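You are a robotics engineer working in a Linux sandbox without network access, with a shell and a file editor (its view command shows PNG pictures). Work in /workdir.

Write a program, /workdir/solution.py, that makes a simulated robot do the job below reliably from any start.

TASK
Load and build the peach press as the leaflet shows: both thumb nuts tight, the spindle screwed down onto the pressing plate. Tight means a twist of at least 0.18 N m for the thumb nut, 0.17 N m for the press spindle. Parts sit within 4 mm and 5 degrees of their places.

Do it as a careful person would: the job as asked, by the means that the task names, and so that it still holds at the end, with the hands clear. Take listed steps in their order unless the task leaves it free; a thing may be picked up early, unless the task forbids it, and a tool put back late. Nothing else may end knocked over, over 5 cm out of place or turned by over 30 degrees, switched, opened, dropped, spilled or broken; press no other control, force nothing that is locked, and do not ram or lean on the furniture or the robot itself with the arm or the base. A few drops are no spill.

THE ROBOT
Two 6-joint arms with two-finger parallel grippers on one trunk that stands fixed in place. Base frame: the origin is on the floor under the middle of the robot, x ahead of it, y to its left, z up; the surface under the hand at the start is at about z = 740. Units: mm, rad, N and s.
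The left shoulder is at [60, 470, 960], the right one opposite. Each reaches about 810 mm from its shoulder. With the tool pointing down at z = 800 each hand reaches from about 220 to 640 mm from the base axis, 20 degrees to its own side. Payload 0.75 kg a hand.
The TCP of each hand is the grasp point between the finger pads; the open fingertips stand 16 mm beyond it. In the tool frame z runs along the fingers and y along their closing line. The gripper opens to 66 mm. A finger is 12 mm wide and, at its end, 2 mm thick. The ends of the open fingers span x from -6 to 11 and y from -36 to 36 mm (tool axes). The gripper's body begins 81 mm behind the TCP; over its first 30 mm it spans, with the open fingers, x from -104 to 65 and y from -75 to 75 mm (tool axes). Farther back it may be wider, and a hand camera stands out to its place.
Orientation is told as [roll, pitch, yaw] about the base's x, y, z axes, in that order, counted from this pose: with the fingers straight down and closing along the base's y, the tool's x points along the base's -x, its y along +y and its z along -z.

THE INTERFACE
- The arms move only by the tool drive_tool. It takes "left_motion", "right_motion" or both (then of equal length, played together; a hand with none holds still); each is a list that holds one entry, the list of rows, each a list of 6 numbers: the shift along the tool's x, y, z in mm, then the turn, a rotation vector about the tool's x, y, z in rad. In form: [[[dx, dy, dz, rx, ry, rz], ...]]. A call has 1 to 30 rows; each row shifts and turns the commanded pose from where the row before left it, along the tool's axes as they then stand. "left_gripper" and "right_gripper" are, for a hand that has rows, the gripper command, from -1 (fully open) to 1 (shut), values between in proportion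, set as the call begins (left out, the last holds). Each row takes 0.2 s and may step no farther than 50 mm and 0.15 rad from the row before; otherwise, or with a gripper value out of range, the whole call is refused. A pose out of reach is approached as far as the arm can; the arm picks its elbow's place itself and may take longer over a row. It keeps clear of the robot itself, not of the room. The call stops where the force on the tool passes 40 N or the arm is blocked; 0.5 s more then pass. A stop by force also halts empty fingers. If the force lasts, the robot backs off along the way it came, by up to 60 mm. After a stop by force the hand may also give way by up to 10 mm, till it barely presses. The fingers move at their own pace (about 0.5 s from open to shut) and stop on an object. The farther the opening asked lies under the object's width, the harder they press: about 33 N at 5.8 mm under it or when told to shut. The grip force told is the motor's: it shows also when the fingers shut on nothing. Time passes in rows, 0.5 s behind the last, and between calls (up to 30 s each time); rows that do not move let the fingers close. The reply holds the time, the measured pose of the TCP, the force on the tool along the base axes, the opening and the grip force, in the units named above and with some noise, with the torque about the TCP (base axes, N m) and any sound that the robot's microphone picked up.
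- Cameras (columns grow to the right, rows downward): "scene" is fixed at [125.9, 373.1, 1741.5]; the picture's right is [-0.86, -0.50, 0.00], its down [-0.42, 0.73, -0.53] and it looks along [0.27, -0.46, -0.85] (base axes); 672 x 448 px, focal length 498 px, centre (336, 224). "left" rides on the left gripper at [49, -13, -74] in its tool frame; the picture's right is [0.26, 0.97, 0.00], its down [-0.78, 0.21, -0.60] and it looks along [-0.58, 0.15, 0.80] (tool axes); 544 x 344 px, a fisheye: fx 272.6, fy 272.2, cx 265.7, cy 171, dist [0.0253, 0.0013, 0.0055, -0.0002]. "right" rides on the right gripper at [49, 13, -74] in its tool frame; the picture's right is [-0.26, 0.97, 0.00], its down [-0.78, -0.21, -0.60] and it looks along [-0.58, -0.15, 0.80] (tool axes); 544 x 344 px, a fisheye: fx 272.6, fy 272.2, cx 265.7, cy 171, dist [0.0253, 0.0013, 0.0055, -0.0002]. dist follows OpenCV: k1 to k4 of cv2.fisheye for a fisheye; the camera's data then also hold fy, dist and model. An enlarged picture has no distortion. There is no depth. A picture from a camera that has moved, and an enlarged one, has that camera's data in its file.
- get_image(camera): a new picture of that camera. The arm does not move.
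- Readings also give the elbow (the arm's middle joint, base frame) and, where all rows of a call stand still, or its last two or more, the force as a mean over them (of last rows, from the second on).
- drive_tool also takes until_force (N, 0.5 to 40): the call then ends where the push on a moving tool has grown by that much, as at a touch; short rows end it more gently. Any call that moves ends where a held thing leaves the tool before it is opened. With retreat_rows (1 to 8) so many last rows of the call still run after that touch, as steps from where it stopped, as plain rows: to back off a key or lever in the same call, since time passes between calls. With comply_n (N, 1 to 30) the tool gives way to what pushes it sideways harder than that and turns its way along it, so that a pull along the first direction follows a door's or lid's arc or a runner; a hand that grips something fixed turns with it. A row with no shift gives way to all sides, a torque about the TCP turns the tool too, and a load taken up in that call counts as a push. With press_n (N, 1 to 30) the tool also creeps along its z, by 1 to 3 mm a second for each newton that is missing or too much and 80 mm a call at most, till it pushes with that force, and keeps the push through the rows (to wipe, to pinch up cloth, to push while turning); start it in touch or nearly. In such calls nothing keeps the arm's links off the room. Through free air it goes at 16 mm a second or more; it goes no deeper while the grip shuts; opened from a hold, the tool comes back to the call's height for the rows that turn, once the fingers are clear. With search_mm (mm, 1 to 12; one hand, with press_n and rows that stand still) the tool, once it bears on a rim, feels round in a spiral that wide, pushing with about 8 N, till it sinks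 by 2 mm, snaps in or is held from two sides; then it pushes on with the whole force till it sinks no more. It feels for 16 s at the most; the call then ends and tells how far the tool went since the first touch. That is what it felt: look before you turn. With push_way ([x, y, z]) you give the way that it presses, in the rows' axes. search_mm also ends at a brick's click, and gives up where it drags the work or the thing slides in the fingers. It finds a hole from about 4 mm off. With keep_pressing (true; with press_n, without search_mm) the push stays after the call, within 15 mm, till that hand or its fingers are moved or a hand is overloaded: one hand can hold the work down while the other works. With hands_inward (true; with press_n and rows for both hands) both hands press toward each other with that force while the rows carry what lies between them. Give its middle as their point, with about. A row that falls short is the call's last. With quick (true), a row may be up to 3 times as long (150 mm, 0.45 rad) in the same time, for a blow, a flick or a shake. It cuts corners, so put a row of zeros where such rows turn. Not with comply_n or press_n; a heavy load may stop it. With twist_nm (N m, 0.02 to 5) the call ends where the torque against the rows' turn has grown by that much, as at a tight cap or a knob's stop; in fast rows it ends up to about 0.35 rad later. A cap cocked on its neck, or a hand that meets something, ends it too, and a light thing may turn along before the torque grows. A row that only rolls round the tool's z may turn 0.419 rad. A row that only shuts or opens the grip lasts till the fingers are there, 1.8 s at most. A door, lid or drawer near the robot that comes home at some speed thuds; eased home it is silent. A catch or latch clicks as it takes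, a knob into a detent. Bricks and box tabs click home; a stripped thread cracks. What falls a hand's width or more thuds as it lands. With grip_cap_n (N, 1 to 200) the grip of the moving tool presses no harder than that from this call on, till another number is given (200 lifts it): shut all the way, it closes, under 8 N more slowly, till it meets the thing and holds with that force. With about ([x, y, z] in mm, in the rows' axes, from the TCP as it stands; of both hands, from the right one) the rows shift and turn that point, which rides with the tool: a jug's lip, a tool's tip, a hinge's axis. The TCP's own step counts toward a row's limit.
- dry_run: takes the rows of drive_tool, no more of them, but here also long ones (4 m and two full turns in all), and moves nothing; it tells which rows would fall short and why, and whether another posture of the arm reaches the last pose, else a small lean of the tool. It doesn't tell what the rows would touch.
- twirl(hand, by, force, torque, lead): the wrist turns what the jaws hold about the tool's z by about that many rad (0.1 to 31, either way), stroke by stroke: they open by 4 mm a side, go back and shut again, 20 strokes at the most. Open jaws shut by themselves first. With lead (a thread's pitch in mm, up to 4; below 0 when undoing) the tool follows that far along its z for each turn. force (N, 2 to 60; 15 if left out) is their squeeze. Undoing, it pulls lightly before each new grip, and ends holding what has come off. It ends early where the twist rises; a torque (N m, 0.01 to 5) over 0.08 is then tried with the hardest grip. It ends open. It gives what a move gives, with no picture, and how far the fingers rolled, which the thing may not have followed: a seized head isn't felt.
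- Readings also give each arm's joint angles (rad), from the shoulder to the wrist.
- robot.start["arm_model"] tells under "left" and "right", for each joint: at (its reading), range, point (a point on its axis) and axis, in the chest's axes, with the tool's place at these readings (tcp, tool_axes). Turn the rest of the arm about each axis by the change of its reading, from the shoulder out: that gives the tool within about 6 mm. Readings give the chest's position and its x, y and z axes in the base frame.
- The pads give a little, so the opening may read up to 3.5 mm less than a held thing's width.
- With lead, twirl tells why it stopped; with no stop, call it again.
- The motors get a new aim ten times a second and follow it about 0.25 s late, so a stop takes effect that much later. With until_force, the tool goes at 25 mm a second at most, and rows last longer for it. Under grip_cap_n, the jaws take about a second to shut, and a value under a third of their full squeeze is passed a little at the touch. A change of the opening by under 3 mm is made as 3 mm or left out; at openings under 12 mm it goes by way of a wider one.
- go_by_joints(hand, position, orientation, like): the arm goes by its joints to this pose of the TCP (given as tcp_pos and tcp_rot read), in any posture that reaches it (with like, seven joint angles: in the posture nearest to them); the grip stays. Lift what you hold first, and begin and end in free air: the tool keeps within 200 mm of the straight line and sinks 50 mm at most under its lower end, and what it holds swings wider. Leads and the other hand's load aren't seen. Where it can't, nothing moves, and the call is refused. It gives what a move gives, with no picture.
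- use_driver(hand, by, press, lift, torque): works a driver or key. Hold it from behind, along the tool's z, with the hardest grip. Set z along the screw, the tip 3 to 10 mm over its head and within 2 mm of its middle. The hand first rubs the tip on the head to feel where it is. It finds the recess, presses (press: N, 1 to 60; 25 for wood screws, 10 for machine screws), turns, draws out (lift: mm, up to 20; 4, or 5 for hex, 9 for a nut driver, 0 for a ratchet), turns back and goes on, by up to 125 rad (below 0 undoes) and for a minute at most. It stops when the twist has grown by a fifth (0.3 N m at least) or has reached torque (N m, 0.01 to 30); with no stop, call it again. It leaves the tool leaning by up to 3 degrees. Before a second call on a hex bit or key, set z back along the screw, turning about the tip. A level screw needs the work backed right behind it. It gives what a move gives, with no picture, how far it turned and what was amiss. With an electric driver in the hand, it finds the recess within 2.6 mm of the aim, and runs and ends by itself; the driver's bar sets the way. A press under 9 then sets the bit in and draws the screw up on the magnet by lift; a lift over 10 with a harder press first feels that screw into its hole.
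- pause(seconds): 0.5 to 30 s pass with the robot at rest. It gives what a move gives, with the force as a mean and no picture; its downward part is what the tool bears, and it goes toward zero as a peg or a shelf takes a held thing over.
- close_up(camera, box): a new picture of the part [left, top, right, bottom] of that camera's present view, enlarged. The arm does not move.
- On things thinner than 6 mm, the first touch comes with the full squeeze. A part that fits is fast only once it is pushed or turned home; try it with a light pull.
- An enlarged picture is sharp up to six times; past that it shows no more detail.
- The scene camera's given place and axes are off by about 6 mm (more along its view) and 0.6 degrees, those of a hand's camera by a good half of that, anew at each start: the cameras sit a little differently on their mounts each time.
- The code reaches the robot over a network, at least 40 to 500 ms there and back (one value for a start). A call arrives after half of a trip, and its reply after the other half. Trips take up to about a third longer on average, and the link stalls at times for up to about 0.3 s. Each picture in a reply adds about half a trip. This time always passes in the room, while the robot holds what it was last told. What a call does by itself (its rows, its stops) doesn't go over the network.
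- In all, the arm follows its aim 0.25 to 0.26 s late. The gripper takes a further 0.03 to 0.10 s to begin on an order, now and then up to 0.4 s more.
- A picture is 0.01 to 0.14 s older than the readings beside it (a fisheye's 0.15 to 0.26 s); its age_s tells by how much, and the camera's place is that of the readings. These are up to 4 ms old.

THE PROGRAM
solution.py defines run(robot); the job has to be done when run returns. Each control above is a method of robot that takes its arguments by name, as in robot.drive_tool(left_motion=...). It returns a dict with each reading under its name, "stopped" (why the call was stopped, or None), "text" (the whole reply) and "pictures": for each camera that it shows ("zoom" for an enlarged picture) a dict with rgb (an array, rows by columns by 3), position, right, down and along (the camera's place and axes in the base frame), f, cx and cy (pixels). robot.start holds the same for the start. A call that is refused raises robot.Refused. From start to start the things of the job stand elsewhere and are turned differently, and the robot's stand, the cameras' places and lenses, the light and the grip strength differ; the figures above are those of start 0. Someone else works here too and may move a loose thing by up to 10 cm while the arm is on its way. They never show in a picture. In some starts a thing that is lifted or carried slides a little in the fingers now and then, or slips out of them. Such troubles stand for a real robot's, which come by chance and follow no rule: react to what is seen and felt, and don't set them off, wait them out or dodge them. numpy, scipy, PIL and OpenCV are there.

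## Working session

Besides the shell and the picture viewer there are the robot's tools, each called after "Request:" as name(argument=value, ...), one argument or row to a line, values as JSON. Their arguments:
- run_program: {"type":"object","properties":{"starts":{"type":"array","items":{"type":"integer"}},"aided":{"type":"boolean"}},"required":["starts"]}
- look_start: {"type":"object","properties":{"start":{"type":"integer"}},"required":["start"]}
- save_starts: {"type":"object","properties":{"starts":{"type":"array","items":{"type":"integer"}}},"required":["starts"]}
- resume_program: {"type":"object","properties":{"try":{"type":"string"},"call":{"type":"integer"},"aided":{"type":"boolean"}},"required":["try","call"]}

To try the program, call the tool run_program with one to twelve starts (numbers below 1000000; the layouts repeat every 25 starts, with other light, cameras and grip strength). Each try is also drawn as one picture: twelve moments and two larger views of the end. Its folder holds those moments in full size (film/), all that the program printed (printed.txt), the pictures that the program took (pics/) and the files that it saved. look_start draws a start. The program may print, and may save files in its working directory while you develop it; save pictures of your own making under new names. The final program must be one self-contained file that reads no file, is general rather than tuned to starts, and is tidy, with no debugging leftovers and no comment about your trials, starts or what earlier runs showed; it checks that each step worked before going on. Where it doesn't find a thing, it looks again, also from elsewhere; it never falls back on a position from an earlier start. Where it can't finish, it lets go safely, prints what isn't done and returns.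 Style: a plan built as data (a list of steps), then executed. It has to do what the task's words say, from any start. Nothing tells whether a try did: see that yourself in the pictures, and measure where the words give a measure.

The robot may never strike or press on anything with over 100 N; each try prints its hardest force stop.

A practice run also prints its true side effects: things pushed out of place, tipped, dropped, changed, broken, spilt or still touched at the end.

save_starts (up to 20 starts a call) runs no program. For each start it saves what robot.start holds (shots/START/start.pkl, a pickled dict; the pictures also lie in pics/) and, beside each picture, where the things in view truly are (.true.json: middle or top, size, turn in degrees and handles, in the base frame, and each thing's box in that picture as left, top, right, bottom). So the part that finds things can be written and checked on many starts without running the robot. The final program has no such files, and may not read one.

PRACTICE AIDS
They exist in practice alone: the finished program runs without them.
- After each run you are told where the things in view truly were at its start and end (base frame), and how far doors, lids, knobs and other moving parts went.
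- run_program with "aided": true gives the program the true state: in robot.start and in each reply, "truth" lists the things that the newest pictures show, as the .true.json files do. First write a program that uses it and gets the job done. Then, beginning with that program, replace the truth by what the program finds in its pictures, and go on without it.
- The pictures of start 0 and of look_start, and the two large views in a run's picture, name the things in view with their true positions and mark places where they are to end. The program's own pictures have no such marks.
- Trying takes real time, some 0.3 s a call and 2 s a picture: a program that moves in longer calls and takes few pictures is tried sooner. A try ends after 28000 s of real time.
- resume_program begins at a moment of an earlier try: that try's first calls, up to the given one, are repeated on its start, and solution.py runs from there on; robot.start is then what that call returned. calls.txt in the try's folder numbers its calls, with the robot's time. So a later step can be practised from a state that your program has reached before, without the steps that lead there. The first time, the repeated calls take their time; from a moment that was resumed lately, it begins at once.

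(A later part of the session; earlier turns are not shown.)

```bash
cd /workdir && sed -n 1,330p src/h_builder.py
```

```text
# ---------------------------------------------------------------- handling the parts

HOVER = 22.0
GRAZE = 1.5
EMPTY = 0.5     # fingers that shut farther than this hold nothing
SPARE = 0.09    # of each joint's range, for a thing that lies in the fingers otherwise than planned


@dataclass
class Thread:
    pitch: float
    grasp: float    # the height of the grasp point over the foot of the turned thing
    home: float     # the height of that foot over the table when it has run down
    twist: float    # the torque that counts as tight


@dataclass
class Seat:
    """Where a part belongs on the press base."""
    thing: Thing
    z: float
    x: float = 0.0
    guides: tuple = ()      # the seated parts with which it has to be lined up on its way down
    entry: float = 0.0      # how far above the seat the part can first touch something
    loose: bool = False     # its guides have play, and are drawn to the middle with it
    leeway: float = 2.2     # how far aside it may seem to be; more where its place centres it
    surround: float = 75.0  # how far around it the press has to be looked at, to be seen past the held part
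    peg: Shape = None       # what the part goes onto, if that has to be measured by itself
    holes: tuple = (0.0,)   # where along the part such pegs go through it
    thread: Thread = None
    match: float = 0.5      # how clearly it has to be seen in the fingers


class Hands:
    """Picks things up and puts them down."""

    def __init__(self, arms, room, scout):
        self.arms, self.room, self.scout = arms, room, scout
        self.taken_from = None

    def costs(self, thing, pose, grips, opening, rise, **limits):
        """The cost of working at a thing in a pose, by arm, turn of the thing and grip."""
        tools = pose @ likenesses(thing.shape)[:, None] @ grips.tools
        return np.array([work_costs(self.room, arm, [thing], tools, opening, rise, **limits) for arm in self.arms])

    def pick_costs(self, thing, grips=None):
        grips = grips or GRIPS[thing.shape]
        return self.costs(thing, thing.pose, grips, grips.opening, 25, graze=GRAZE) + grips.costs

    def put_costs(self, thing, goal, entry, spare=SPARE):
        grips = GRIPS[thing.shape]
        return self.costs(thing, shift(z=grips.drop) @ goal, grips, grips.release, entry + HOVER, spare=spare).min(1)

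    def recheck(self, arm, thing):
        """Looks at a thing from where the arm is and corrects its pose; tells whether it is still there."""
        view, shape = arm.look(extent(thing, 16)), thing.shape
        seen = refit(view, shape, thing.pose, doubt(shape, 3, max(shape.wobble, 0.04 * thing.fallen)),
                     doubt(shape, 9, max(shape.wobble, 0.1)), self.room.others(thing))
        if seen.near_merit > 0.5:
            thing.pose, thing.seen_from = seen.pose, view.eye
            self.room.bed(thing)
        return seen.near_merit > 0.5

    def free_spots(self, thing, keep_clear):
        """Poses in which a thing could lie on the table well clear of all else, the nearest first."""
        shape = thing.shape
        rest = min(shape.rests, key=lambda pose: pose[2, 3])
        headings = np.arange(0, shape.symmetry or 2 * np.pi * (lean(rest) > 0.1) + 0.1, 30 * DEG)
        x, y, yaw = grid(np.arange(self.room.front + 30, 680, 35), np.arange(self.room.right + 80, 560, 35), headings)
        poses = shift(x, y, TABLE) @ turn('z', yaw) @ rest
        points = carry(poses, shape.creases[::len(shape.creases) // 30, 0])
        gaps = np.minimum(points[..., 0] - self.room.front, points[..., 1] - self.room.right - 40).min(1)
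        for other in self.room.others(thing) + list(keep_clear):
            near = length(poses[:, :3, 3] - other.middle) < other.shape.radius + 2 * shape.radius + 40
            gaps[near] = np.minimum(gaps[near], other.distance(points[near]).min(1))
        poses = poses[gaps > 28]
        return poses[np.argsort(length(poses[:, :3, 3] - thing.middle))]

    def best_spot(self, thing, first_costs, later_costs, keep_clear):
        """The free spot to which a thing can be taken, and from which it can be taken on, at the least cost."""
        grips, spots = GRIPS[thing.shape], self.free_spots(thing, keep_clear)
        spots, later = spots[::len(spots) // 250 + 1], later_costs + grips.costs

        def total(put, take):
            return (first_costs + put).min((-1, -2)) + (later + take).min((-1, -2))

        rough = np.full((len(spots), *first_costs.shape), np.inf)
        for side, arm in enumerate(self.arms):
            ways = np.isfinite(first_costs[side]) | np.isfinite(later[side]) & (later[side].argsort().argsort() < 24)
            if ways.any():
                turns = likenesses(thing.shape)[::1 if thing.shape.symmetry else 2, None]
                tools = spots[:, None, None] @ turns @ grips.tools[ways]
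                rough[:, side, ways] = reach_costs(arm, tools, 25).min(1)
        detours = length(spots[:, :3, 3] - thing.middle) / 250
        choices = []
        estimates = total(rough, rough) + detours
        for index in np.argsort(estimates)[:np.isfinite(estimates).sum()]:
            put = self.put_costs(thing, shift(z=grips.overhang) @ spots[index], 0)
            take = self.costs(thing, spots[index], grips, grips.opening, 25).min(1)
            choices.append((total(put, take) + detours[index], spots[index], put))
            if len(choices) >= 60 or sum(np.isfinite(choice[0]) for choice in choices) >= 8:
                break
        return min(choices, key=lambda choice: choice[0], default=(np.inf, None, None))

    def set_aside(self, thing, later_costs=None, keep_clear=()):
        """Moves a thing to a free spot on the table; tells whether it got there."""
        grips = GRIPS[thing.shape]
        if later_costs is None:
            later_costs = np.zeros((len(self.arms), len(grips.tools)))
        cost, spot, put_costs = self.best_spot(thing, self.pick_costs(thing).min(1), later_costs, keep_clear)
        if np.isfinite(cost):
            arm = self.pick(thing, put_costs)
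        else:
            choices = [grips] + [odd for shape, odd in ODD_GRIPS if shape is thing.shape and thing.fallen]
            usable = [choice for choice in choices if np.isfinite(self.pick_costs(thing, choice)).any()]
            if not usable:
                return self.uncover(thing, keep_clear)
            arm = self.pick(thing, np.zeros((len(self.arms), 1)), usable[-1])
            if arm:
                self.measure_load(arm)
                first_costs = np.array([grips.costs + (np.inf if other is arm else 0) for other in self.arms])
                _, spot, put_costs = self.best_spot(thing, first_costs, later_costs, keep_clear)
                arm = self.hand_over(arm, put_costs)
        if arm:
            self.put_down(arm, spot)
        return bool(arm)

    def meeting(self, giver, taker, later_costs):
        """The giver's posture and the taker's grip for passing the held thing in the air between the arms."""
        thing, grips = giver.held, GRIPS[giver.held.shape]
        x, y, z, *angles = grid([380, 460], [-100, 0, 100], [950, 1030], np.arange(0, 360, 30) * DEG,
                                np.array([45, 65, 85]) * DEG, np.arange(0, 360, 45) * DEG)
        tools = shift(x, y, z) @ pointing(*angles)
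        costs = reach_costs(giver, tools, 0) + (z - 950) / 200
        tools, costs = tools[costs < 2], costs[costs < 2]
        costs += 20 * (self.room.clearance(giver, giver.solve(tools)) < 25)
        best = (np.inf, None, None)
        for grip, later in zip(grips.tools, later_costs + grips.costs):
            for turned in likenesses(thing.shape) if later < best[0] else ():
                totals = later + costs + strain(taker.solve(tools @ giver.in_hand @ turned @ grip))
                tool = tools[totals.argmin()]
                if totals.min() < best[0]:
                    taking = tool @ giver.in_hand @ turned @ grip
                    with self.room.minding(giver, giver.solve(tool)):
                        gap = min(self.room.clearance(taker, work_postures(taker, taking, 0), opening, [thing]).min()
                                  for opening in (grips.width, grips.opening))
                    total = totals.min() + reach_costs(taker, taking, 0) + (15 / gap if gap > 2 else np.inf)
                    best = min(best, (total, giver.solve(tool), turned @ grip), key=lambda way: way[0])
        if best[1] is None:
            raise Trouble(f'the {thing.name} cannot be passed to the other hand')
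        return best[1:]

    def hand_over(self, giver, later_costs):
        """Passes the held thing to the other hand, which takes it by a grip that suits what comes later."""
        thing, side = giver.held, 1 - self.arms.index(giver)
        taker = self.arms[side]
        posture, grip = self.meeting(giver, taker, later_costs[side])
        self.room.travel(giver, posture)
        self.measure_load(giver)
        with self.room.minding(giver, giver.joints):
            self.room.travel(taker, taker.solve(thing.pose @ grip @ shift(z=-STAND_OFF)))
            taker.grip(OPEN)
            seen = fit(taker.look(extent(thing, 16)), thing.shape, thing.pose, [2.5] * 3 + [0.03] * 3,
                       self.room.things[-1:])
            thing.pose = aligned(seen.pose, thing.pose, thing.shape) if seen.near_merit > 0.45 else thing.pose
            if not self.grasp(taker, thing, GRIPS[thing.shape], thing.pose @ grip):
                self.room.park(taker)
                raise Trouble(f'the {taker.side} hand got no hold of the {thing.name}')
        self.let_go(giver, giver.grips.release)
        with self.room.minding(taker, taker.joints):
            self.room.park(giver)
        self.measure_load(taker)
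        return taker

    def put_down(self, arm, spot):
        thing, grips = arm.held, arm.grips
        goal = self.hover(arm, shift(z=grips.overhang) @ spot, 0)
        self.measure_load(arm)
        self.lower(arm, aligned(goal, thing.pose, thing.shape), 0, exact=False)
        self.let_go(arm, grips.release)
        thing.pose = shift(z=-grips.drop - grips.overhang) @ thing.pose
        if not self.recheck(arm, thing):
            thing.fallen = True
            self.scout.search(thing)

    def free(self, arm):
        """Lays what an arm holds on the nearest spot that will do, aslant if need be, and opens the hand."""
        if arm.held:
            thing, points = arm.held, arm.held.shape.creases[:, 0]
            thing.pose = arm.tool() @ arm.in_hand
            spots = np.array([*self.free_spots(thing, ())[:200:2], self.taken_from])
            for slant in np.radians([0, 20, 40, 60]):
                tilted = spots @ turn('y', slant)
                rise = carry(spots, points)[..., 2].min(1) - carry(tilted, points)[..., 2].min(1)
                tilted = shift(z=rise) @ tilted
                costs = [self.hold_costs(arm, shift(z=arm.grips.overhang) @ spot, 0).min() for spot in tilted]
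                costs[-1] += 10
                if np.isfinite(min(costs)):
                    break
            self.put_down(arm, tilted[np.argmin(costs)])
        arm.grip(OPEN)

    def uncover(self, thing, keep_clear):
        """Sets aside the neighbour that keeps the fingers from a thing."""
        neighbours = [other for other in self.room.others(thing) if other.shape in GRIPS]
        for other in sorted(neighbours, key=lambda other: other.distance(thing.middle))[:3]:
            pose, other.pose = other.pose, None
            freed = np.isfinite(self.pick_costs(thing)).any()
            other.pose = pose
            if freed and np.isfinite(self.pick_costs(other)).any() and not np.isfinite(self.pick_costs(thing)).any():
                elbow_room = Thing('', Shape([Round((70, 0), (70, 30))]), on_table(thing.pose))
                self.set_aside(other, keep_clear=[*keep_clear, elbow_room])
                return False
        return self.rake(thing)

    def rakes(self, thing):
        """The ways to drag a thing by one of its holes toward a shoulder, as (cost, arm, tool pose, pull)."""
        points = carry(thing.pose, thing.shape.creases[::4, 0])
        for arm, hole, aside, far in product(self.arms, HOLES.get(thing.shape, ()), (0, 0.4, -0.4), (75, 45)):
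            hole = carry(thing.pose, hole[None])[0]
            azimuth = heading(hole - arm.shoulder) + aside
            pulls = shift(*carry(turn('z', azimuth), spots(np.linspace(0, -far, 4), [0], 0)).T)
            tools = shift(*hole) @ pointing(azimuth, np.arange(20, 50, 7) * DEG) @ shift(-8, 0, -16)
            costs = work_costs(self.room, arm, [thing], pulls[:, None] @ tools, 0, 0).max(0)
            gaps = np.array([other.distance(carry(pulls, points)).min(1) for other in self.room.others(thing)])
            pushed = (gaps[:, 1:].min(1) < np.minimum(gaps[:, 0] - 2, 3)).sum()
            yield costs.min() + abs(aside) + 100 / far + 8 * pushed, arm, tools[costs.argmin()], pulls[-1]

    def rake(self, thing):
        """Drags a thing that can't be gripped where it lies, with the shut fingertips in one of its holes."""
        cost, arm, tool, pull = min(self.rakes(thing), key=lambda way: way[0], default=[np.inf] * 4)
        if not np.isfinite(cost):
            raise Trouble(f'the {thing.name} is out of reach')
        self.room.make_way(arm)
        self.room.travel(arm, arm.solve(tool @ shift(z=-STAND_OFF)))
        expected = thing.pose
        if self.recheck(arm, thing):
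            tool = shift(*thing.middle - carry(expected, thing.shape.middle[None])[0]) @ tool
            arm.grip(0)
            arm.straight(shift(z=10) @ tool, 8)
            arm.settle(shift(z=4) @ tool, across=1.2, upright=2, tries=6)
            sag = arm.sag.copy()
            for goal in (shift(z=-12) @ tool, shift(z=-12) @ pull @ tool, shift(z=30) @ pull @ tool):
                arm.straight(goal, 7)
                arm.sag = sag.copy()
            arm.grip(OPEN)
            thing.pose = pull @ thing.pose
        self.scout.search(thing, lost=False)
        return False

    def approach(self, thing, grips, later_costs):
        """Takes an open hand to a thing, with the arm and the grip that suit what comes later; gives these."""
        costs = self.pick_costs(thing, grips) + later_costs[:, None]
        side, turned, way = np.unravel_index(costs.argmin(), costs.shape)
        arm, grip = self.arms[side], likenesses(thing.shape)[turned] @ grips.tools[way]
        self.room.make_way(arm)
        self.room.travel(arm, arm.solve(thing.pose @ grip @ shift(z=-STAND_OFF)))
        arm.grip(OPEN)
        return arm, grip

    def nudge(self, arm, tool, way):
        """Slides a ring some way, from where the hand stands off the pose in which it pokes the ring."""
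        arm.grip(0)
        arm.straight(tool @ shift(z=-12), 8)
        arm.settle(tool @ shift(z=-7), across=0.6, upright=1.5, tries=8)
        arm.settle(tool, across=0.8, upright=0.8, tries=6)
        arm.settle(shift(*way + POKE_PLAY * unit(way)) @ tool, across=0.6, tries=6)
        self.let_go(arm, 0)

    def pick(self, thing, later_costs, grips=None):
        """Takes hold of a thing; gives the arm, or None."""
        grips = grips or GRIPS[thing.shape]
        arm, grip = self.approach(thing, grips, later_costs)
        expected = thing.pose
        if not self.recheck(arm, thing):
            self.scout.note_miss(thing)
            self.scout.search(thing)
            return None
        tool = aligned(thing.pose, expected, thing.shape) @ grip
        change = step_of(invert(expected @ grip) @ tool)
        if (length(change[:3]) > 10 or length(change[3:]) > 0.12
                or not np.isfinite(work_costs(self.room, arm, [thing], tool[None], grips.opening, 25, GRAZE)[0])):
            return None
        if not self.grasp(arm, thing, grips, tool):
            return None
        self.taken_from, lifted = thing.pose, shift(z=25) @ arm.tool()
        arm.straight(lifted, 8)
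        arm.settle(lifted, across=6, upright=6, spin=5 * DEG, tries=4)
        return arm

    def grasp(self, arm, thing, grips, tool):
        """Moves in from where the hand stands off and shuts the fingers; tells whether they hold the thing."""
        arm.grip(grips.opening)
        arm.straight(tool @ shift(z=-22), 10)
        arm.settle(tool @ shift(z=-20), across=0.8, upright=2.5, tries=5)
        arm.settle(tool @ shift(z=-9), across=1.0, upright=2.0, tries=4)
        arm.settle(tool, across=0.7, upright=0.7, tries=8)
        if length(arm.tool()[:3, 3] - tool[:3, 3]) < 2.5:
            arm.grip(0, grips.squeeze)
            if max(grips.width - 5, EMPTY) < arm.opening < grips.width + 4:
                arm.held, arm.in_hand, arm.grips = thing, invert(arm.tool()) @ thing.pose, grips
                return True
        print(f'{thing.name}: no hold, trying again')
        self.let_go(arm, grips.opening)
        return False

    def let_go(self, arm, opening):
        if arm.held:
            arm.drop()
        arm.grip(opening)
        arm.straight(arm.tool() @ shift(z=-STAND_OFF), 8)
        arm.grip(OPEN)

    def hold_costs(self, arm, goal, entry):
        """The cost of putting what the arm holds at a goal, for each of its turns."""
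        grips = arm.grips
        tools = shift(z=grips.drop) @ goal @ likenesses(arm.held.shape) @ invert(arm.in_hand)
        return work_costs(self.room, arm, [arm.held], tools, grips.release, entry + HOVER, graze=6, spare=-0.02)

    def hover(self, arm, goal, entry):
        """Brings what the arm holds over a goal, turned as suits the arm."""
        costs = self.hold_costs(arm, goal, entry)
        if not np.isfinite(costs.min()):
            raise Trouble(f'the {arm.held.name} cannot be put down there as it is held')
        goal = goal @ likenesses(arm.held.shape)[costs.argmin()]
        self.room.travel(arm, arm.solve(shift(z=entry + HOVER) @ goal @ invert(arm.in_hand)))
        return goal

    def peek(self, arm, top, home):
```

```bash
cd /workdir && sed -n 330,700p src/h_builder.py
```

```text
    def peek(self, arm, top, home):
        """Shifts the hand from its home pose, for its camera to look past fingers and load down on a peg's top."""
        tools = shift(*grid(np.arange(-160, 161, 8), np.arange(-160, 161, 8))) @ home
        eye, seen = arm.mount[:3, 3], carry(invert(tools @ arm.mount), top[None])[:, 0]
        rays = eye + np.linspace(0.25, 0.95, 24)[:, None, None] * (carry(invert(tools), top[None])[:, 0] - eye)
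        gaps = np.minimum(Balls(hand_spheres(arm.opening)).distance(rays),
                          arm.held.shape.distance(carry(invert(arm.in_hand), rays)))
        slant = np.arccos(-unit(top - (tools @ arm.mount)[:, :3, 3])[:, 2])
        joints = arm.solve(tools)
        costs = (slant / (15 * DEG) + 2 * np.maximum(7 - gaps.min(0), 0) + strain(joints, -0.03)
                 + 20 * (np.abs(seen[:, :2]) > seen[:, 2:] * [0.8, 0.56]).any(-1)
                 + length(tools[:, :3, 3] - home[:3, 3]) / 50)
        costs[self.room.clearance(arm, joints) < min(self.room.clearance(arm, arm.solve(home)) - 1, 8)] = np.inf
        if np.isfinite(costs.min()):
            arm.straight(tools[costs.argmin()], 12)

    def measure_load(self, arm):
        """Finds how the held thing lies in the fingers; gives how well that matches the picture."""
        thing = arm.held
        thing.pose = arm.tool() @ arm.in_hand
        view = arm.look(extent(thing, 10))
        if arm.opening < max(arm.grips.width - 8, EMPTY):
            raise Slipped(f'the {arm.drop(fallen=True).name} is gone from the fingers')
        seen = fit_held(view, thing.shape, view.tool @ arm.in_hand, [self.scout.base])
        if seen.edges > 0.48:
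            arm.in_hand = invert(view.tool) @ seen.pose
        thing.pose = view.tool @ arm.in_hand
        return seen.edges

    def is_held_up(self, arm):
        """Whether some of the held thing has slid up in the fingers since it was last measured."""
        before, points = arm.in_hand, arm.held.shape.creases[::5, 0]
        self.measure_load(arm)
        slide = carry(aligned(arm.in_hand, before, arm.held.shape), points) - carry(before, points)
        return (slide @ arm.tool()[2, :3]).max() > 3

    def lower(self, arm, goal, entry, exact=True):
        """Lowers the held thing to where it can be let go; gives by how much it stays above that."""
        drop, slack = arm.grips.drop, 1 if exact else 4
        spin = 0.35 * DEG if arm.held.shape.symmetry and exact else 5 * DEG
        first = max(entry + 2.5, drop + 4)
        arm.straight(shift(z=first + 5) @ goal @ invert(arm.in_hand), 8)
        arm.settle(shift(z=first) @ goal, arm.in_hand, across=0.55 * slack, spin=spin, tries=12)
        for height in np.linspace(first, drop, int((first - drop) / 6) + 2)[1:]:
            for _ in range(2):
                upright = 0.8 if height == drop else 2
                arm.settle(shift(z=height) @ goal, arm.in_hand, 0.9 * slack, upright, 2 * spin, tries=3)
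                reached = (arm.tool() @ arm.in_hand - goal)[2, 3]
                if reached < height + (1.5 if height == drop else 3):
                    break
            else:
                break
        return reached - drop


CLOSE_TO_BASE = [2, 2, 1.2, 0.006, 0.006, 0.015]     # the doubt in a pose of the base that was measured lately


class Press:
    """The press as it grows: each seated part becomes a piece of the base's shape."""

    def __init__(self, base, room):
        self.base, self.room, self.seated = base, room, {}

    def mouth(self, seat):
        """The seat, lined up with its guides."""
        middle = np.mean([self.seated[thing][:2, 3] for thing in seat.guides] or [[seat.x, 0]], 0)
        return self.base.pose @ shift(*middle, seat.z)

    def place(self, seat):
        return self.base.pose @ shift(seat.x, 0, seat.z) if seat.loose else self.mouth(seat)

    def draw_in(self, seat):
        """Takes note that the guides of a seat have come along to the middle."""
        for thing in seat.guides:
            self.seated[thing][:2, 3] /= max(length(self.seated[thing][:2, 3]), 1)
        self.reshape()

    def measure(self, view, others):
        """Corrects the press's pose from a view; tells whether the view shows it."""
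        places = []
        for spread in (CLOSE_TO_BASE, [9, 9, 2, 0.01, 0.01, 0.08]):
            seen = fit(view, self.base.shape, on_table(self.base.pose), spread, others)
            confirmed = any(length(seen.pose[:3, 3] - place) < 2 for place in places)
            places.append(seen.pose[:3, 3])
            if seen.edges > (0.33 if confirmed else 0.45):
                self.base.pose = seen.pose
                return True
        return False

    def inspect(self, arm, thing):
        """Measures the base by its own edges, past a part just put down, and how pan and sleeve have shifted on it."""
        view = arm.look(carry(self.base.pose, around(100, BASE_TOP)))
        for part, pose in self.seated.items():
            part.pose = self.base.pose @ pose
        parts = [*self.seated, thing]
        bare = fit(view, BASE, on_table(self.base.pose), CLOSE_TO_BASE, parts)
        if bare.edges < 0.6:
            return
        self.base.pose = bare.pose
        for part, pose in self.seated.items():
            if part.shape in (PAN, SLEEVE):
                others = [other for other in parts if other is not part] + [Thing('', BASE, bare.pose)]
                seen = fit(view, part.shape, bare.pose @ pose, [1.5, 1.5, 0.3, 0.003, 0.003, 0], others)
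                if seen.edges > 0.6:
                    pose[:2, 3] = (invert(bare.pose) @ seen.pose)[:2, 3]
        self.reshape()

    def add(self, thing):
        self.seated[thing] = invert(self.base.pose) @ thing.pose
        self.room.things.remove(thing)
        self.reshape()

    def remove(self, thing):
        thing.pose = self.base.pose @ self.seated.pop(thing)
        self.room.things.append(thing)
        self.reshape()

    def reshape(self):
        self.base.shape = Shape(BASE.solids + [Placed(thing.shape, pose) for thing, pose in self.seated.items()],
                                paints=BASE.paints, symmetry=BASE.symmetry)


# ---------------------------------------------------------------- bringing the base within reach

PULL_HEIGHT = 50.0
TRAILS = np.array([170.0, 250.0, 400.0])    # a pulled base swings round behind its post like a trailer this long


def pulled(pose, post, targets, trail, stages=9):
    """The poses that the base goes through while a post is pulled straight to each target."""
    start = carry(pose, np.array([[post, 0, 0]]))[0, :2]
    ways = (targets - start)[:, None] * np.linspace(0, 1, stages)[:, None]
    yaw = heading(pose[:3, 0])
    aside = wrap(yaw + np.pi * (post < 0) - heading(ways[:, -1:]))
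    yaws = yaw - aside + 2 * np.arctan(np.tan(aside / 2) * np.exp(-length(ways) / trail))
    return shift(*np.moveaxis(start + ways, -1, 0), TABLE) @ turn('z', yaws) @ shift(-post)


class Hauler:
    """Pulls the base by a post to where the arms can work on it."""

    def __init__(self, hands, base):
        self.hands, self.room, self.arms, self.base = hands, hands.room, hands.arms, base

    def awkwardness(self, poses):
        """How badly the base would stand: the nuts and spindle need an upright hand, the parts an arm on their side."""
        shoulders = np.array([arm.shoulder[:2] for arm in self.arms])
        screws = carry(poses, spots((*POSTS, 0), [0], 0))[..., None, :2]
        far = length(screws - shoulders)
        cost = (np.maximum(far.min(-1) - 515, 0) / 32) ** 2 + 30 * np.maximum(far.min(-1) - 560, 0).clip(0, 100) ** 0.5
        cost = cost.sum(-1)
        for thing in self.room.others():
            if thing.shape in GRIPS:
                fetch, screwed = length(thing.middle[:2] - shoulders), thing.shape is NUT
                put = far[..., :2, :].max(-2) + 110 if screwed else far[..., 2, :]
                stretch = np.maximum(np.maximum(put, fetch * (fetch > 690)) - 610, 0)
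                direct = (stretch / 110) ** 2 + 9 * (put > 675) + 9 * (fetch > 720)
                cost = cost + np.minimum(direct.min(-1), 2.5)
        corners = carry(poses, spots((-100, 100), (-65, 65), 0))
        return cost + np.maximum(self.room.front + 12 - corners[..., 0].min(-1), 0)

    def in_the_way(self, thing, poses):
        """Whether the base would come too close to a thing on each of these ways."""
        points = carry(thing.pose, thing.shape.creases[::len(thing.shape.creases) // 40, 0])

        def gap(frames):
            local = np.abs(carry(invert(frames), points[points[:, 2] < TABLE + 160]))
            return corner_distance(local[..., 0] - 100, local[..., 1] - 65).min(-1)

        needed = np.minimum(gap(self.base.pose) - 2 + 25 * np.linspace(0, 1, poses.shape[-3]), 14)
        return (gap(poses) < needed).any((0, -1))

    def pulls(self):
        """All pulls as (cost, post, target, things in the way), the cheapest first."""
        targets = np.array(grid(np.arange(180, 640, 18.0), np.arange(-380, 380, 18.0))).T
        options = []
        for post in POSTS:
            poses = np.array([pulled(self.base.pose, post, targets, trail) for trail in TRAILS])
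            ends = self.awkwardness(poses[:, :, -1])
            far = length(targets - carry(self.base.pose, np.array([[post, 0, 0]]))[0, :2])
            costs = (ends.max(0) + ends[1]) / 2 + length(poses[1, :, -1, :3, 3] - self.base.pose[:3, 3]) / 200
            costs += np.abs(wrap(heading(poses[0, :, -1, :3, 0]) - heading(poses[2, :, -1, :3, 0]))) * 2
            chosen = np.flatnonzero((costs < self.awkwardness(self.base.pose)) & (far > 12))
            hit = {thing: self.in_the_way(thing, poses[:, chosen]) for thing in self.room.others(self.base)}
            for number, index in enumerate(chosen):
                things = [thing for thing in hit if hit[thing][number]]
                if all(thing.shape in GRIPS for thing in things):
                    options.append((costs[index] + 1.5 * len(things), post, targets[index], things))
        return sorted(options, key=lambda option: option[0])

    def grip_for(self, post, target, left_out):
        """The arm and the tool pose that can hold the post all along the pull, with a finger behind it; or None."""
        start = self.base.pose
        way = unit(target - carry(start, np.array([[post, 0, 0]]))[0, :2])
        stages = pulled(start, post, target[None] + 10 * way, TRAILS[1], 4)[0]
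        places = carry(stages, np.array([[post, 0, PULL_HEIGHT - 8]]))[:, 0]
        turns = pointing(*grid(np.radians(range(0, 360, 10)), np.radians([34, 42, 52]), [0, np.pi])) @ shift(-2, 0, -2)
        square = np.abs(turns[:, :2, 1] @ way)
        costs = np.tile(np.where(square > 0.78, 40 * (1 - square), np.inf), (len(self.arms), 1))
        for self.base.pose, place in zip(stages, places):
            for side, arm in enumerate(self.arms):
                open_ways = np.isfinite(costs[side])
                costs[side, open_ways] += work_costs(self.room, arm, left_out, shift(*place) @ turns[open_ways], 44, 0)
        self.base.pose = start
        side, best = np.unravel_index(costs.argmin(), costs.shape)
        return (self.arms[side], turns[best]) if np.isfinite(costs.min()) else None

    def next_pull(self):
        """The best pull that an arm can make, or None if the base stands well enough."""
        now = self.awkwardness(self.base.pose)
        for cost, post, target, things in self.pulls()[:150:3]:
            grip = cost < now - 1.5 and self.grip_for(post, target, things)
            if grip:
                return post, target, things, *grip
        return None

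    def pull(self, post, target, arm, wrist):
        def holding():
            return shift(*carry(self.base.pose, np.array([[post, 0, PULL_HEIGHT]]))[0]) @ wrist

        self.room.make_way(arm)
        self.room.travel(arm, arm.solve(holding() @ shift(z=-STAND_OFF)))
        expected = holding()
        if not self.find_base(arm, 3) or length(holding()[:3, 3] - expected[:3, 3]) > 8:
            return
        arm.grip(44)
        arm.straight(holding() @ shift(z=-15), 10)
        arm.settle(holding(), across=1.5, upright=2.5, spin=3 * DEG, tries=5)
        arm.grip(0)
        if 11 < arm.opening < 19:
            start, sag = arm.tool(), arm.sag.copy()
            origin = reached = carry(self.base.pose, np.array([[post, 0, 0]]))[0, :2]
            for lead in (10, 14, 18, 22, 26, 30):
                if (target - reached) @ unit(target - origin) < 3 or arm.opening < 11:
                    break
                arm.straight(shift(*target - origin + lead * unit(target - reached)) @ start, 9)
                arm.sag, reached = sag.copy(), origin + (arm.tool() - start)[:2, 3]
            arm.relax()
            self.base.pose = pulled(self.base.pose, post, reached[None], TRAILS[1])[0, -1]
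        self.hands.let_go(arm, 44)
        self.hands.scout.search(self.base, lost=False)

    def find_base(self, arm, across):
        seen = fit(arm.look(extent(self.base, 10)), self.base.shape, self.base.pose, doubt(self.base.shape, across))
        if seen.edges > 0.5:
            self.base.pose = on_table(seen.pose)
        else:
            self.hands.scout.search(self.base)
        return seen.edges > 0.5


# ---------------------------------------------------------------- threads

ROLLS = np.linspace(-2.8, 2.8, 41)


class Screwing:
    """Turns a nut or the spindle down its thread, stroke by stroke, with the hand upright over it."""

    def __init__(self, hands, press, thing, thread):
        self.hands, self.room, self.press, self.thing, self.thread = hands, hands.room, press, thing, thread
        self.opening = min(GRIPS[thing.shape].width + 14, OPEN)
        cost, self.arm, self.first, self.last = min(map(self.stroke_of, hands.arms), key=lambda way: way[0])
        if not np.isfinite(cost):
            raise OutOfReach(f'no arm can turn the {thing.name} where the press stands')

    def posture(self, arm, roll, above=0.0):
        joints = arm.solve(shift(*self.thing.pose[:3, 3] + [0, 0, self.thread.grasp + above]) @ DOWN)
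        return np.where(np.arange(6) == 5, np.asarray(roll)[..., None], joints)

    def stroke_of(self, arm):
        """The longest stroke that an arm has room for: its cost, the arm, and the rolls at its ends."""
        postures = self.posture(arm, ROLLS)
        free = self.room.clearance(arm, postures, self.opening, [self.thing, self.press.base]) > 10
        runs = np.split(np.arange(len(ROLLS)), np.flatnonzero(np.diff(free)) + 1)
        run = max(runs, key=lambda run: free[run].sum())
        cost = reach_costs(arm, arm.tool(self.posture(arm, 0.0)), 0) + (20 / len(run) if free[run[0]] else np.inf)
        return cost, arm, ROLLS[run[0]], ROLLS[run[-1]]

    def left_to_go(self):
        return (invert(self.press.base.pose) @ self.thing.pose)[2, 3] - self.thread.home

    def measure(self, across, view=None):
        """Corrects the pose of the turned thing from a picture; tells whether that shows it."""
        view = view or self.arm.look(extent(self.thing, 9 + 4 * across))
        level = shift(*self.thing.pose[:3, 3]) @ turn('z', heading(self.thing.pose[:3, 0]))
        seen = fit(view, self.thing.shape, level, [across, across, 2.5, 0.02, 0.02, 0], [self.press.base])
        if seen.near_merit > 0.45:
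            self.thing.pose = seen.pose
        return seen.near_merit > 0.45

    def centre(self, roll, above=0.0):
        self.arm.settle(self.arm.tool(self.posture(self.arm, roll, above)), across=0.9, upright=1.2, spin=0.2, tries=5)

    def approach(self):
        """Brings the open fingers round the thing; False where it or the press is not seen in its place."""
        arm, thing = self.arm, self.thing
        self.room.make_way(arm)
        self.room.travel(arm, self.posture(arm, self.first, STAND_OFF - 15))
        arm.grip(OPEN)
        view, on_base = arm.look(extent(thing, 45)), invert(self.press.base.pose) @ thing.pose
        if not self.press.measure(view, [thing]):
            return False
        thing.pose = self.press.base.pose @ on_base
        if not self.measure(3, view):
            return False
        self.centre(self.first, 20)
        return arm.straight(arm.tool(self.posture(arm, self.first, 2)), 8)

    def stroke(self):
        """Runs the thing down with a moderate grip; tells whether it met its seat."""
        arm, start = self.arm, self.arm.joints[5]
        arm.grip(0, 16)
        arm.straight(shift(z=-1) @ arm.tool())
        feed = self.thread.pitch * (self.last - start) / (2 * np.pi)
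        pace = 0.4 if self.left_to_go() > 1.5 * feed + 1 else 0.14
        seated = not arm.roll(self.last - start, feed, pace, twist_nm=0.12)
        arm.grip(self.opening)
        self.thing.pose = shift(z=-self.thread.pitch * (arm.joints[5] - start) / (2 * np.pi)) @ self.thing.pose
        return seated

    def tighten(self):
        """Turns on in small steps with the hardest grip; gives the torque that the thing withstood.

        The pads slip over the facets of a knurl, so the steps go on until they have met a corner.
        Under load they are smaller, as the thread may come to a hard stop.
        """
        arm = self.arm
        arm.roll(0.1)
        friction = np.mean([arm.twist() for _ in range(4) if arm.roll(0.01)])
        arm.grip(0)
        twists, end = [0.0], arm.aim[5] + 0.7
        while (arm.aim[5] < end and np.mean(twists[-2:]) < self.thread.twist + 0.16
               and arm.roll(0.025 if twists[-1] < 0.2 else 0.013)):
            twists.append(arm.twist() - friction)
        arm.grip(self.opening)
        return np.convolve(twists, [0.5, 0.5]).max()

    def wind_back(self):
        """Rolls the open hand back for the next stroke, centred on the thing and with the fingertips over the bar."""
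        arm = self.arm
        if not arm.aim_known:
            arm.take_aim()
            self.measure(3)
        offset = (invert(self.thing.pose) @ arm.tool())[:3, 3] - [0, 0, self.thread.grasp]
        if offset[2] < -1.5 or length(offset[:2]) > 3:
            self.centre(arm.joints[5], 1)
        arm.roll(self.first - arm.aim[5])
        return self.measure(1) or self.measure(4)

    def run(self):
        """Gives the torque that was reached; it breaks off where the thing is not seen in its place."""
        if not self.approach():
            return 0.0
        seated, twists = False, [0.0]
        for _ in range(int(12 * 5.6 / (self.last - self.first)) + 4):
            self.centre(self.first)
            if seated:
                twists.append(self.tighten())
                seated = twists[-1] > 0.14
            else:
                seated = self.stroke()
            if twists[-1] > self.thread.twist + 0.12 or len(twists) > 5 or not self.wind_back():
                break
        self.hands.let_go(self.arm, self.opening)
        return max(twists)
```

```bash
cd /workdir && cat src/i_job.py; cat tools/dev.py; cat runs/065_start122/printed.txt | head -50
```

```text
# ---------------------------------------------------------------- the job

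MOST_MISHAPS = 12
RELAY_COST = 7.0    # of laying a part down on its way, to take it up by a better grip or with the other hand


class Job:
    def __init__(self, robot):
        self.arms = [Arm(robot, side) for side in SHOULDERS]
        self.room = Room(self.arms, [Thing(name, shape) for name, shape in THINGS])
        self.named = {thing.name: thing for thing in self.room.things}
        self.base = self.named['press base']
        self.scout, self.press = Scout(self.arms, self.room, self.base), Press(self.base, self.room)
        self.hands = Hands(self.arms, self.room, self.scout)
        self.mishaps = 0

    def look_around(self):
        """Calibrates the arms on the press base and finds everything on the table."""
        for arm in self.arms:
            self.room.park(arm)
        views, stations = [], list(SURVEYS)
        while not self.scout.find(self.base, views, spread=[12, 12, 12, 0.05, 0.05, 0.08]):
            if not stations:
                raise Trouble('the press base is nowhere to be seen')
            views += self.scout.survey(stations.pop(0))
        for arm in self.arms:
            self.scout.calibrate(arm)
        while missing := self.scout.find_all(views):
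            if not stations:
                raise Trouble('not found: ' + ', '.join(thing.name for thing in missing))
            views += self.scout.survey(stations.pop(0))
        for thing in self.room.things:
            self.room.bed(thing)
        self.scout.find_table_edges(views)
        self.room.floor = TABLE

    def place_base(self):
        """Pulls the base to where the arms can work on it, after clearing its way."""
        hauler = Hauler(self.hands, self.base)
        for _ in range(10):
            pull = hauler.next_pull()
            if pull is None:
                return
            post, target, things, arm, wrist = pull
            if things:
                way = [Thing('', BASE, pose) for trail in TRAILS
                       for pose in pulled(self.base.pose, post, target[None], trail)[0]]
                self.careful(things[0], self.hands.set_aside, things[0], keep_clear=way)
            else:
                self.careful(self.base, hauler.pull, post, target, arm, wrist)

    def careful(self, thing, action, *details, **options):
        """Carries out an action with a thing; after a mishap it frees the hands, looks again and gives False."""
        try:
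            return action(*details, **options)
        except Trouble as trouble:
            print(f'{thing.name}: {trouble}')
            self.mishaps += 1
            if self.mishaps > MOST_MISHAPS or isinstance(trouble, Stuck):
                raise
            try:
                for arm in self.arms:
                    self.hands.free(arm)
            except Slipped as slip:
                print(f'{thing.name}: {slip}')
            if isinstance(trouble, OutOfReach):
                self.place_base()
            else:
                self.scout.search(thing)
            return False

    def bring_over(self, arm, seat):
        """Holds the part over its seat and measures both; gives the goal."""
        thing = arm.held
        goal = self.hands.hover(arm, self.press.mouth(seat), seat.entry)
        for _ in range(4):
            if self.hands.measure_load(arm) < seat.match:
                seat.match -= 0.1
                raise Trouble(f'the {thing.name} cannot be made out in the fingers')
            if not self.press.measure(arm.look(carry(goal, around(seat.surround, 0))), [thing]):
                self.scout.search(self.base)
                self.room.make_way(arm)
                goal = self.hands.hover(arm, self.press.mouth(seat), seat.entry)
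                continue
            goal = aligned(self.press.mouth(seat), thing.pose, thing.shape)
            above = shift(z=seat.entry + HOVER) @ goal
            error = step_of(invert(above) @ thing.pose)
            if length(error[:2]) < 5 and length(error[3:]) < 4 * DEG:
                return self.onto_pegs(arm, seat, goal) if seat.peg else goal
            if length(error[3:]) > 20 * DEG:
                break
            arm.straight(above @ invert(arm.in_hand), 8)
            arm.settle(above, arm.in_hand, across=2.5, upright=4, tries=5)
        raise Trouble(f'the {thing.name} could not be lined up with its place')

    def onto_pegs(self, arm, seat, goal):
        """Moves the held part aside, to see each peg that it hides; gives the goal as they stand."""
        home, holes, misses = arm.tool(), np.array(seat.holes), []
        for foot in goal @ shift(holes):
            top = foot[:3, 3] + [0, 0, seat.entry]
            self.hands.peek(arm, top, home)
            view = arm.look(top + around(20, -seat.entry / 2))
            seat.thing.pose = view.tool @ arm.in_hand
            seen = fit(view, seat.peg, foot, [1.8, 1.8, 0.6, 0.004, 0.004, 0], [seat.thing])
            misses.append((seen.pose - foot)[:2, 3] * (seen.edges > 0.4))
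        swing = holes @ misses @ goal[:2, 1] / max(holes @ holes, 1)
        return shift(*np.mean(misses, 0)) @ goal @ turn('z', swing)

    def set_in(self, arm, seat):
        """Lowers the held part into its seat, feeling round it if need be, and lets go."""
        thing, grips = arm.held, arm.grips
        for aside in np.vstack([np.zeros((2, 3)), around(1.2, 0, 4)]):
            goal = self.bring_over(arm, seat)
            if self.hands.lower(arm, shift(*aside) @ goal, seat.entry) < 2 and not self.hands.is_held_up(arm):
                break
            print(f'{thing.name}: it does not go down, trying again')
            arm.straight(shift(z=seat.entry + HOVER) @ goal @ invert(arm.in_hand), 8)
        else:
            raise Trouble(f'the {thing.name} does not go into its place')
        if seat.loose:
            goal = aligned(self.press.place(seat), goal, thing.shape)
            arm.settle(shift(z=grips.drop) @ goal, arm.in_hand, across=0.7, upright=1.2, spin=0.2, tries=6)
            self.press.draw_in(seat)
        self.hands.let_go(arm, grips.release)

    def is_seated(self, arm, seat):
        thing = seat.thing
        view = arm.look(np.vstack([extent(thing, 8), carry(self.press.place(seat), around(70, 0))]))
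        self.press.measure(view, [thing])
        if not (seat.peg or seat.thread):
            self.press.inspect(arm, thing)
        goal = aligned(self.press.place(seat), thing.pose, thing.shape)
        seen = refit(view, thing.shape, goal, [2, 2, 1.5, 0.025, 0.025, 0.02], [6, 6, 6, 0.2, 0.2, 0.1], [self.base])
        if seen.near_merit < 0.45:
            thing.fallen = True
            self.scout.search(thing)
            return False
        thing.pose, thing.seen_from = seen.pose, view.eye
        height, sight = (invert(goal) @ seen.pose)[2, 3], unit(thing.middle - view.eye)
        if -6 < height < 3:
            thing.pose = shift(*-sight * height * sight[2] / (sight[2] ** 2 + 0.06)) @ seen.pose
            error = step_of(invert(aligned(goal, thing.pose, thing.shape)) @ thing.pose)
            if length(error[:2]) < seat.leeway and length(error[3:]) < 3.5 * DEG:
                return True
        print(f'{thing.name}: it does not sit well, taking it up again')
        seat.leeway = max(seat.leeway, min(seat.leeway + 0.5, 3.2))
        return False

    def has_caught(self, seat):
        """Whether a part that left the fingers has come onto its pegs or its thread."""
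        thing = seat.thing
        away = step_of(invert(aligned(self.press.place(seat), thing.pose, thing.shape)) @ thing.pose)
        return thing.fallen and length(away[:2]) < 6 and -13 < away[2] < 3 and length(away[3:]) < 8 * DEG

    def try_seat(self, seat):
        thing = seat.thing
        if (seat.peg or seat.thread) and self.has_caught(seat):
            return True
        pick_costs, grips = self.hands.pick_costs(thing).min(1), GRIPS[thing.shape]
        for spare, demands in ((SPARE, grips.sight_costs + grips.slant_costs), (0.01, grips.sight_costs)):
            put_costs = self.hands.put_costs(thing, self.press.mouth(seat), seat.entry, spare) + demands
            direct, relayed = (pick_costs + put_costs).min(), np.inf
            if direct > RELAY_COST:
                relayed = RELAY_COST + self.hands.best_spot(thing, pick_costs, put_costs, ())[0]
            if np.isfinite(min(direct, relayed)):
                break
        if not np.isfinite(put_costs).any():
            raise OutOfReach('its place is out of reach')
        if direct >= relayed:
            self.hands.set_aside(thing, put_costs)
            return False
        arm = self.hands.pick(thing, put_costs)
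        if arm is None:
            return False
        self.set_in(arm, seat)
        return self.is_seated(arm, seat)

    def seat_part(self, name, guides=(), **place):
        thing = self.named[name]
        seat = Seat(thing, guides=[self.named[other] for other in guides], **place)
        if not any(self.careful(thing, self.try_seat, seat) for _ in range(12)):
            raise Trouble(f'the {name} could not be put in its place')
        self.press.add(thing)

    def try_centring(self, ring, z):
        if not np.isfinite(self.hands.pick_costs(ring, POKE)).any():
            return False
        arm, poke = self.hands.approach(ring, POKE, np.zeros((len(self.arms), 1)))
        for _ in range(5):
            view = arm.look(ring.middle + around(75, -25))
            if not self.press.measure(view, [ring]):
                raise Trouble('the press cannot be made out')
            self.press.inspect(arm, ring)
            place = aligned(self.base.pose @ shift(z=z), ring.pose, RING)
            seen = fit(view, RING, place, [2.5, 2.5, 0.4, 0.004, 0.004, 0], [self.base])
            if seen.edges < 0.45:
                raise Trouble(f'the {ring.name} cannot be made out')
            ring.pose, way = seen.pose, (place - seen.pose)[:2, 3]
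            if length(way) < 2.2:
                return True
            self.hands.nudge(arm, ring.pose @ poke, way)
        return False

    def centre_ring(self, name, z):
        """Slides the upper ring back to the middle if the sleeve has pushed it aside."""
        ring = self.named[name]
        self.press.remove(ring)
        if not any(self.careful(self.base, self.try_centring, ring, z) for _ in range(2)):
            print(f'{name}: it may be off the middle')
        self.press.add(ring)

    def try_screwing(self, thing, thread):
        """Screws a seated part down; tells whether it got tight."""
        self.press.remove(thing)
        try:
            screwing = Screwing(self.hands, self.press, thing, thread)
            twist = screwing.run()
        finally:
            self.press.add(thing)
        if twist < thread.twist:
            raise Trouble(f'the {thing.name} is not tight yet')
        if screwing.left_to_go() > 3.5:
            raise Stuck(f'the {thing.name} is stuck {screwing.left_to_go():.0f} mm over its seat')
        print(f'{thing.name}: tight at {twist:.2f} N m')
        return True

    def screw_part(self, name, **seat):
        thing = self.named[name]
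        self.seat_part(name, **seat)
        for _ in range(5):
            if self.careful(self.base, self.try_screwing, thing, seat['thread']):
                return
            if not self.is_on_thread(thing):
                self.press.remove(thing)
                thing.fallen = True
                self.scout.search(thing)
                self.seat_part(name, **seat)
        raise Trouble(f'the {name} does not get tight')

    def is_on_thread(self, thing):
        pose = self.base.pose @ self.press.seated[thing]
        views = (self.scout.look_down_on(arm, pose[:3, 3], 0, 40) for arm in self.scout.nearest_first(pose[:3, 3]))
        view = next(filter(None, views), None)
        return not view or fit(view, thing.shape, pose, [3, 3, 4, 0.02, 0.02, 0]).near_merit > 0.4

    def stand_clear(self):
        for arm in self.arms:
            self.hands.free(arm)
            self.room.park(arm)


THINGS = [('press base', BASE), ('leaflet', LEAFLET), ('cross bar', BAR), ('first peach ring', RING),
          ('second peach ring', RING), ('press spindle', SPINDLE), ('juice pan', PAN), ('drain plate', DRAIN),
          ('divider plate', DIVIDER), ('pressing plate', PRESSER), ('plate board', BOARD), ('fruit dish', DISH),
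          ('first thumb nut', NUT), ('second thumb nut', NUT), ('press sleeve', SLEEVE), ('spindle rest', REST)]

PAN_FLOOR, BAR_TOP = RECESS_FLOOR + 4, POST_TOP + 16
NUT_THREAD = Thread(pitch=1.25, grasp=20, home=BAR_TOP, twist=0.18)
SPINDLE_THREAD = Thread(pitch=1.7, grasp=73, home=PAN_FLOOR + 84, twist=0.17)
ON_STUD = dict(z=STUD_TOP - 4.5, entry=4.5, leeway=5.5, peg=STUD_END, thread=NUT_THREAD)
PLAN = [
    ('look over the table', Job.look_around, {}),
    ('bring the base within reach', Job.place_base, {}),
    ('juice pan into the base', Job.seat_part,
     dict(name='juice pan', z=RECESS_FLOOR, entry=5, leeway=2.8, surround=115)),
    ('drain plate onto the pin', Job.seat_part,
     dict(name='drain plate', z=PAN_FLOOR, guides=['juice pan'], entry=7, loose=True)),
    ('first peach ring', Job.seat_part, dict(name='first peach ring', z=PAN_FLOOR + 8)),
    ('divider plate', Job.seat_part, dict(name='divider plate', z=PAN_FLOOR + 24)),
    ('second peach ring', Job.seat_part, dict(name='second peach ring', z=PAN_FLOOR + 29)),
    ('sleeve over the stack', Job.seat_part,
     dict(name='press sleeve', z=PAN_FLOOR, guides=['drain plate', 'divider plate'], entry=45, loose=True, leeway=2.5)),
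    ('upper ring in the middle', Job.centre_ring, dict(name='second peach ring', z=PAN_FLOOR + 29)),
    ('pressing plate into the sleeve', Job.seat_part,
     dict(name='pressing plate', z=PAN_FLOOR + 45, guides=['press sleeve'], entry=21, loose=True, leeway=2.5)),
    ('cross bar onto the studs', Job.seat_part,
     dict(name='cross bar', z=POST_TOP, entry=STUD_TOP - POST_TOP, leeway=5.5, peg=BARE_STUD, holes=POSTS)),
    ('first thumb nut, tight', Job.screw_part, dict(name='first thumb nut', x=POST_X, **ON_STUD)),
    ('second thumb nut, tight', Job.screw_part, dict(name='second thumb nut', x=-POST_X, **ON_STUD)),
    ('spindle down onto the pressing plate, tight', Job.screw_part,
     dict(name='press spindle', z=BAR_TOP - 21, guides=['cross bar'], entry=21, leeway=5, thread=SPINDLE_THREAD)),
    ('hands clear', Job.stand_clear, {}),
]


def run(robot):
    job = Job(robot)
    for number, (title, action, details) in enumerate(PLAN):
        try:
            action(job, **details)
        except (Trouble, robot.Refused) as trouble:
            print(f'Stopped: {trouble}. Not done: ' + '; '.join(step[0] for step in PLAN[number:]))
            with suppress(Trouble, robot.Refused):
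                job.stand_clear()
            return
        print(f'Done: {title}')
import sys,glob,pickle,time,types
sys.path.insert(0,'/workdir/tools')
from build import source
from mont import mont
open('/workdir/tmp/lib.py','w').write(source());sys.path.insert(0,'/workdir/tmp')
from lib import *
np.set_printoptions(precision=2,suppress=True,linewidth=200)
DATA={int(f.split('start')[1].split('/')[0]):f for f in sorted(glob.glob('/workdir/runs/01[34]*/data.pkl'))}
def load(s,cal=True):
    D=pickle.load(open(DATA[s],'rb'));st=dict(D['start']);st['pictures']=D['lens'];st.setdefault('left_joint angles',[0]*7);st.setdefault('right_joint angles',[0]*7);rb=types.SimpleNamespace(start=st)
    arms={k:Arm(rb,k) for k in SHOULDERS};V=[]
    for sh in D['shots'][1:]:
        p=dict(sh['pic']);p['rgb']=cv2.imdecode(p['png'],1);a=arms[sh['side']];a.opening=sh['opening'];a.joints=arm_joints(a.given_root,camera_pose(p)@invert(a.given_mount));v=View(p,a);v.tag=sh['tag'];v.info=sh;V.append(v)
    for a in arms.values():
        a.table_colour=table_colour([v for v in V if v.arm is a and v.tag=='survey'])
    if cal:
        C=pickle.load(open(f'/workdir/tmp/cal{s}.pkl','rb'))
        for k,a in arms.items():a.correct(C[k]);a.mount_doubt=1.
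        D['base']=C['base']
    return D,arms,V
def truth(D,name): return [t for t in D['truth'] if t['name']==name]
def tpose(t): return shift(*t['centre'][:2],TABLE)@turn('z',t['yaw']*DEG)
def draw(v,shape,pose,s=1,others=(),im=None,col=(255,0,255)):
    if im is None: im=cv2.resize(v.rgb,None,fx=s,fy=s,interpolation=cv2.INTER_CUBIC)
    k=Sketch(v,shape,pose,others)
    for u,w in k.pixels(pose,k.edges[:,0]):
        if abs(u)<2000 and abs(w)<2000: cv2.circle(im,(int(((u+.5)*s-.5)*16),int(((w+.5)*s-.5)*16)),18,col,-1,cv2.LINE_AA,4)
    return im
NAMES={'press base':BASE,'juice pan':PAN,'drain plate':DRAIN,'peach ring':RING,'divider plate':DIVIDER,'press sleeve':SLEEVE,'pressing plate':PRESSER,'cross bar':BAR,'thumb nut':NUT,'press spindle':SPINDLE,'fruit dish':DISH,'plate board':BOARD,'spindle rest':REST,'leaflet':LEAFLET}
def job_at(run,i):
    S=pickle.load(open(f'/workdir/runs/{run}/state{i}.pkl','rb'));st={'pictures':{a['side']:a['lens'] for a in S['arms']}}
    for a in S['arms']:
        for k,v in(('_tcp_pos',[400,0,1000]),('_tcp_rot',[0,0,0]),('_opening',66),('_ft_force',[0]*3),('_ft_torque',[0]*3),('_joint angles',[0]*7)):st[a['side']+k]=v
    job=Job(types.SimpleNamespace(start=st))
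    for a,d in zip(job.arms,S['arms']):a.__dict__.update(d);a.held=d['held'] and job.named[d['held']]
    for k,p in S['poses'].items():job.named[k].pose=p
    for k,p in S['seated'].items():job.named[k].pose=job.base.pose@p;job.press.add(job.named[k])
    job.room.front,job.room.right,job.room.floor=S['room'];return job
def fit_view(F):
    a=types.SimpleNamespace(opening=F['opening'],joints=None,tool=lambda j=None:F['tool'],mount=F['mount'],mount_doubt=1.2,table_colour=F['colour'],side=F['side'])
    return View(dict(rgb=cv2.imdecode(F['png'],1),f=F['f'],cx=F['c'][0],cy=F['c'][1]),a)
def fits(run): return pickle.load(open(f'/workdir/runs/{run}/fits.pkl','rb'))
Done: look over the table
Done: bring the base within reach
Done: juice pan into the base
Done: drain plate onto the pin
Done: first peach ring
Done: divider plate
Done: second peach ring
Done: sleeve over the stack
Done: upper ring in the middle
Done: pressing plate into the sleeve
Done: cross bar onto the studs
first thumb nut: tight at 0.32 N m
Done: first thumb nut, tight
second thumb nut: tight at 0.35 N m
Done: second thumb nut, tight
press spindle: looking for it again
press spindle: looking for it again
press spindle: looking for it again
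press spindle: looking for it again
press spindle: looking for it again
press spindle: looking for it again
press spindle: looking for it again
press spindle: looking for it again
press spindle: looking for it again
press spindle: looking for it again
press spindle: looking for it again
press spindle: looking for it again
Stopped: the press spindle could not be put in its place. Not done: spindle down onto the pressing plate, tight; hands clear
```

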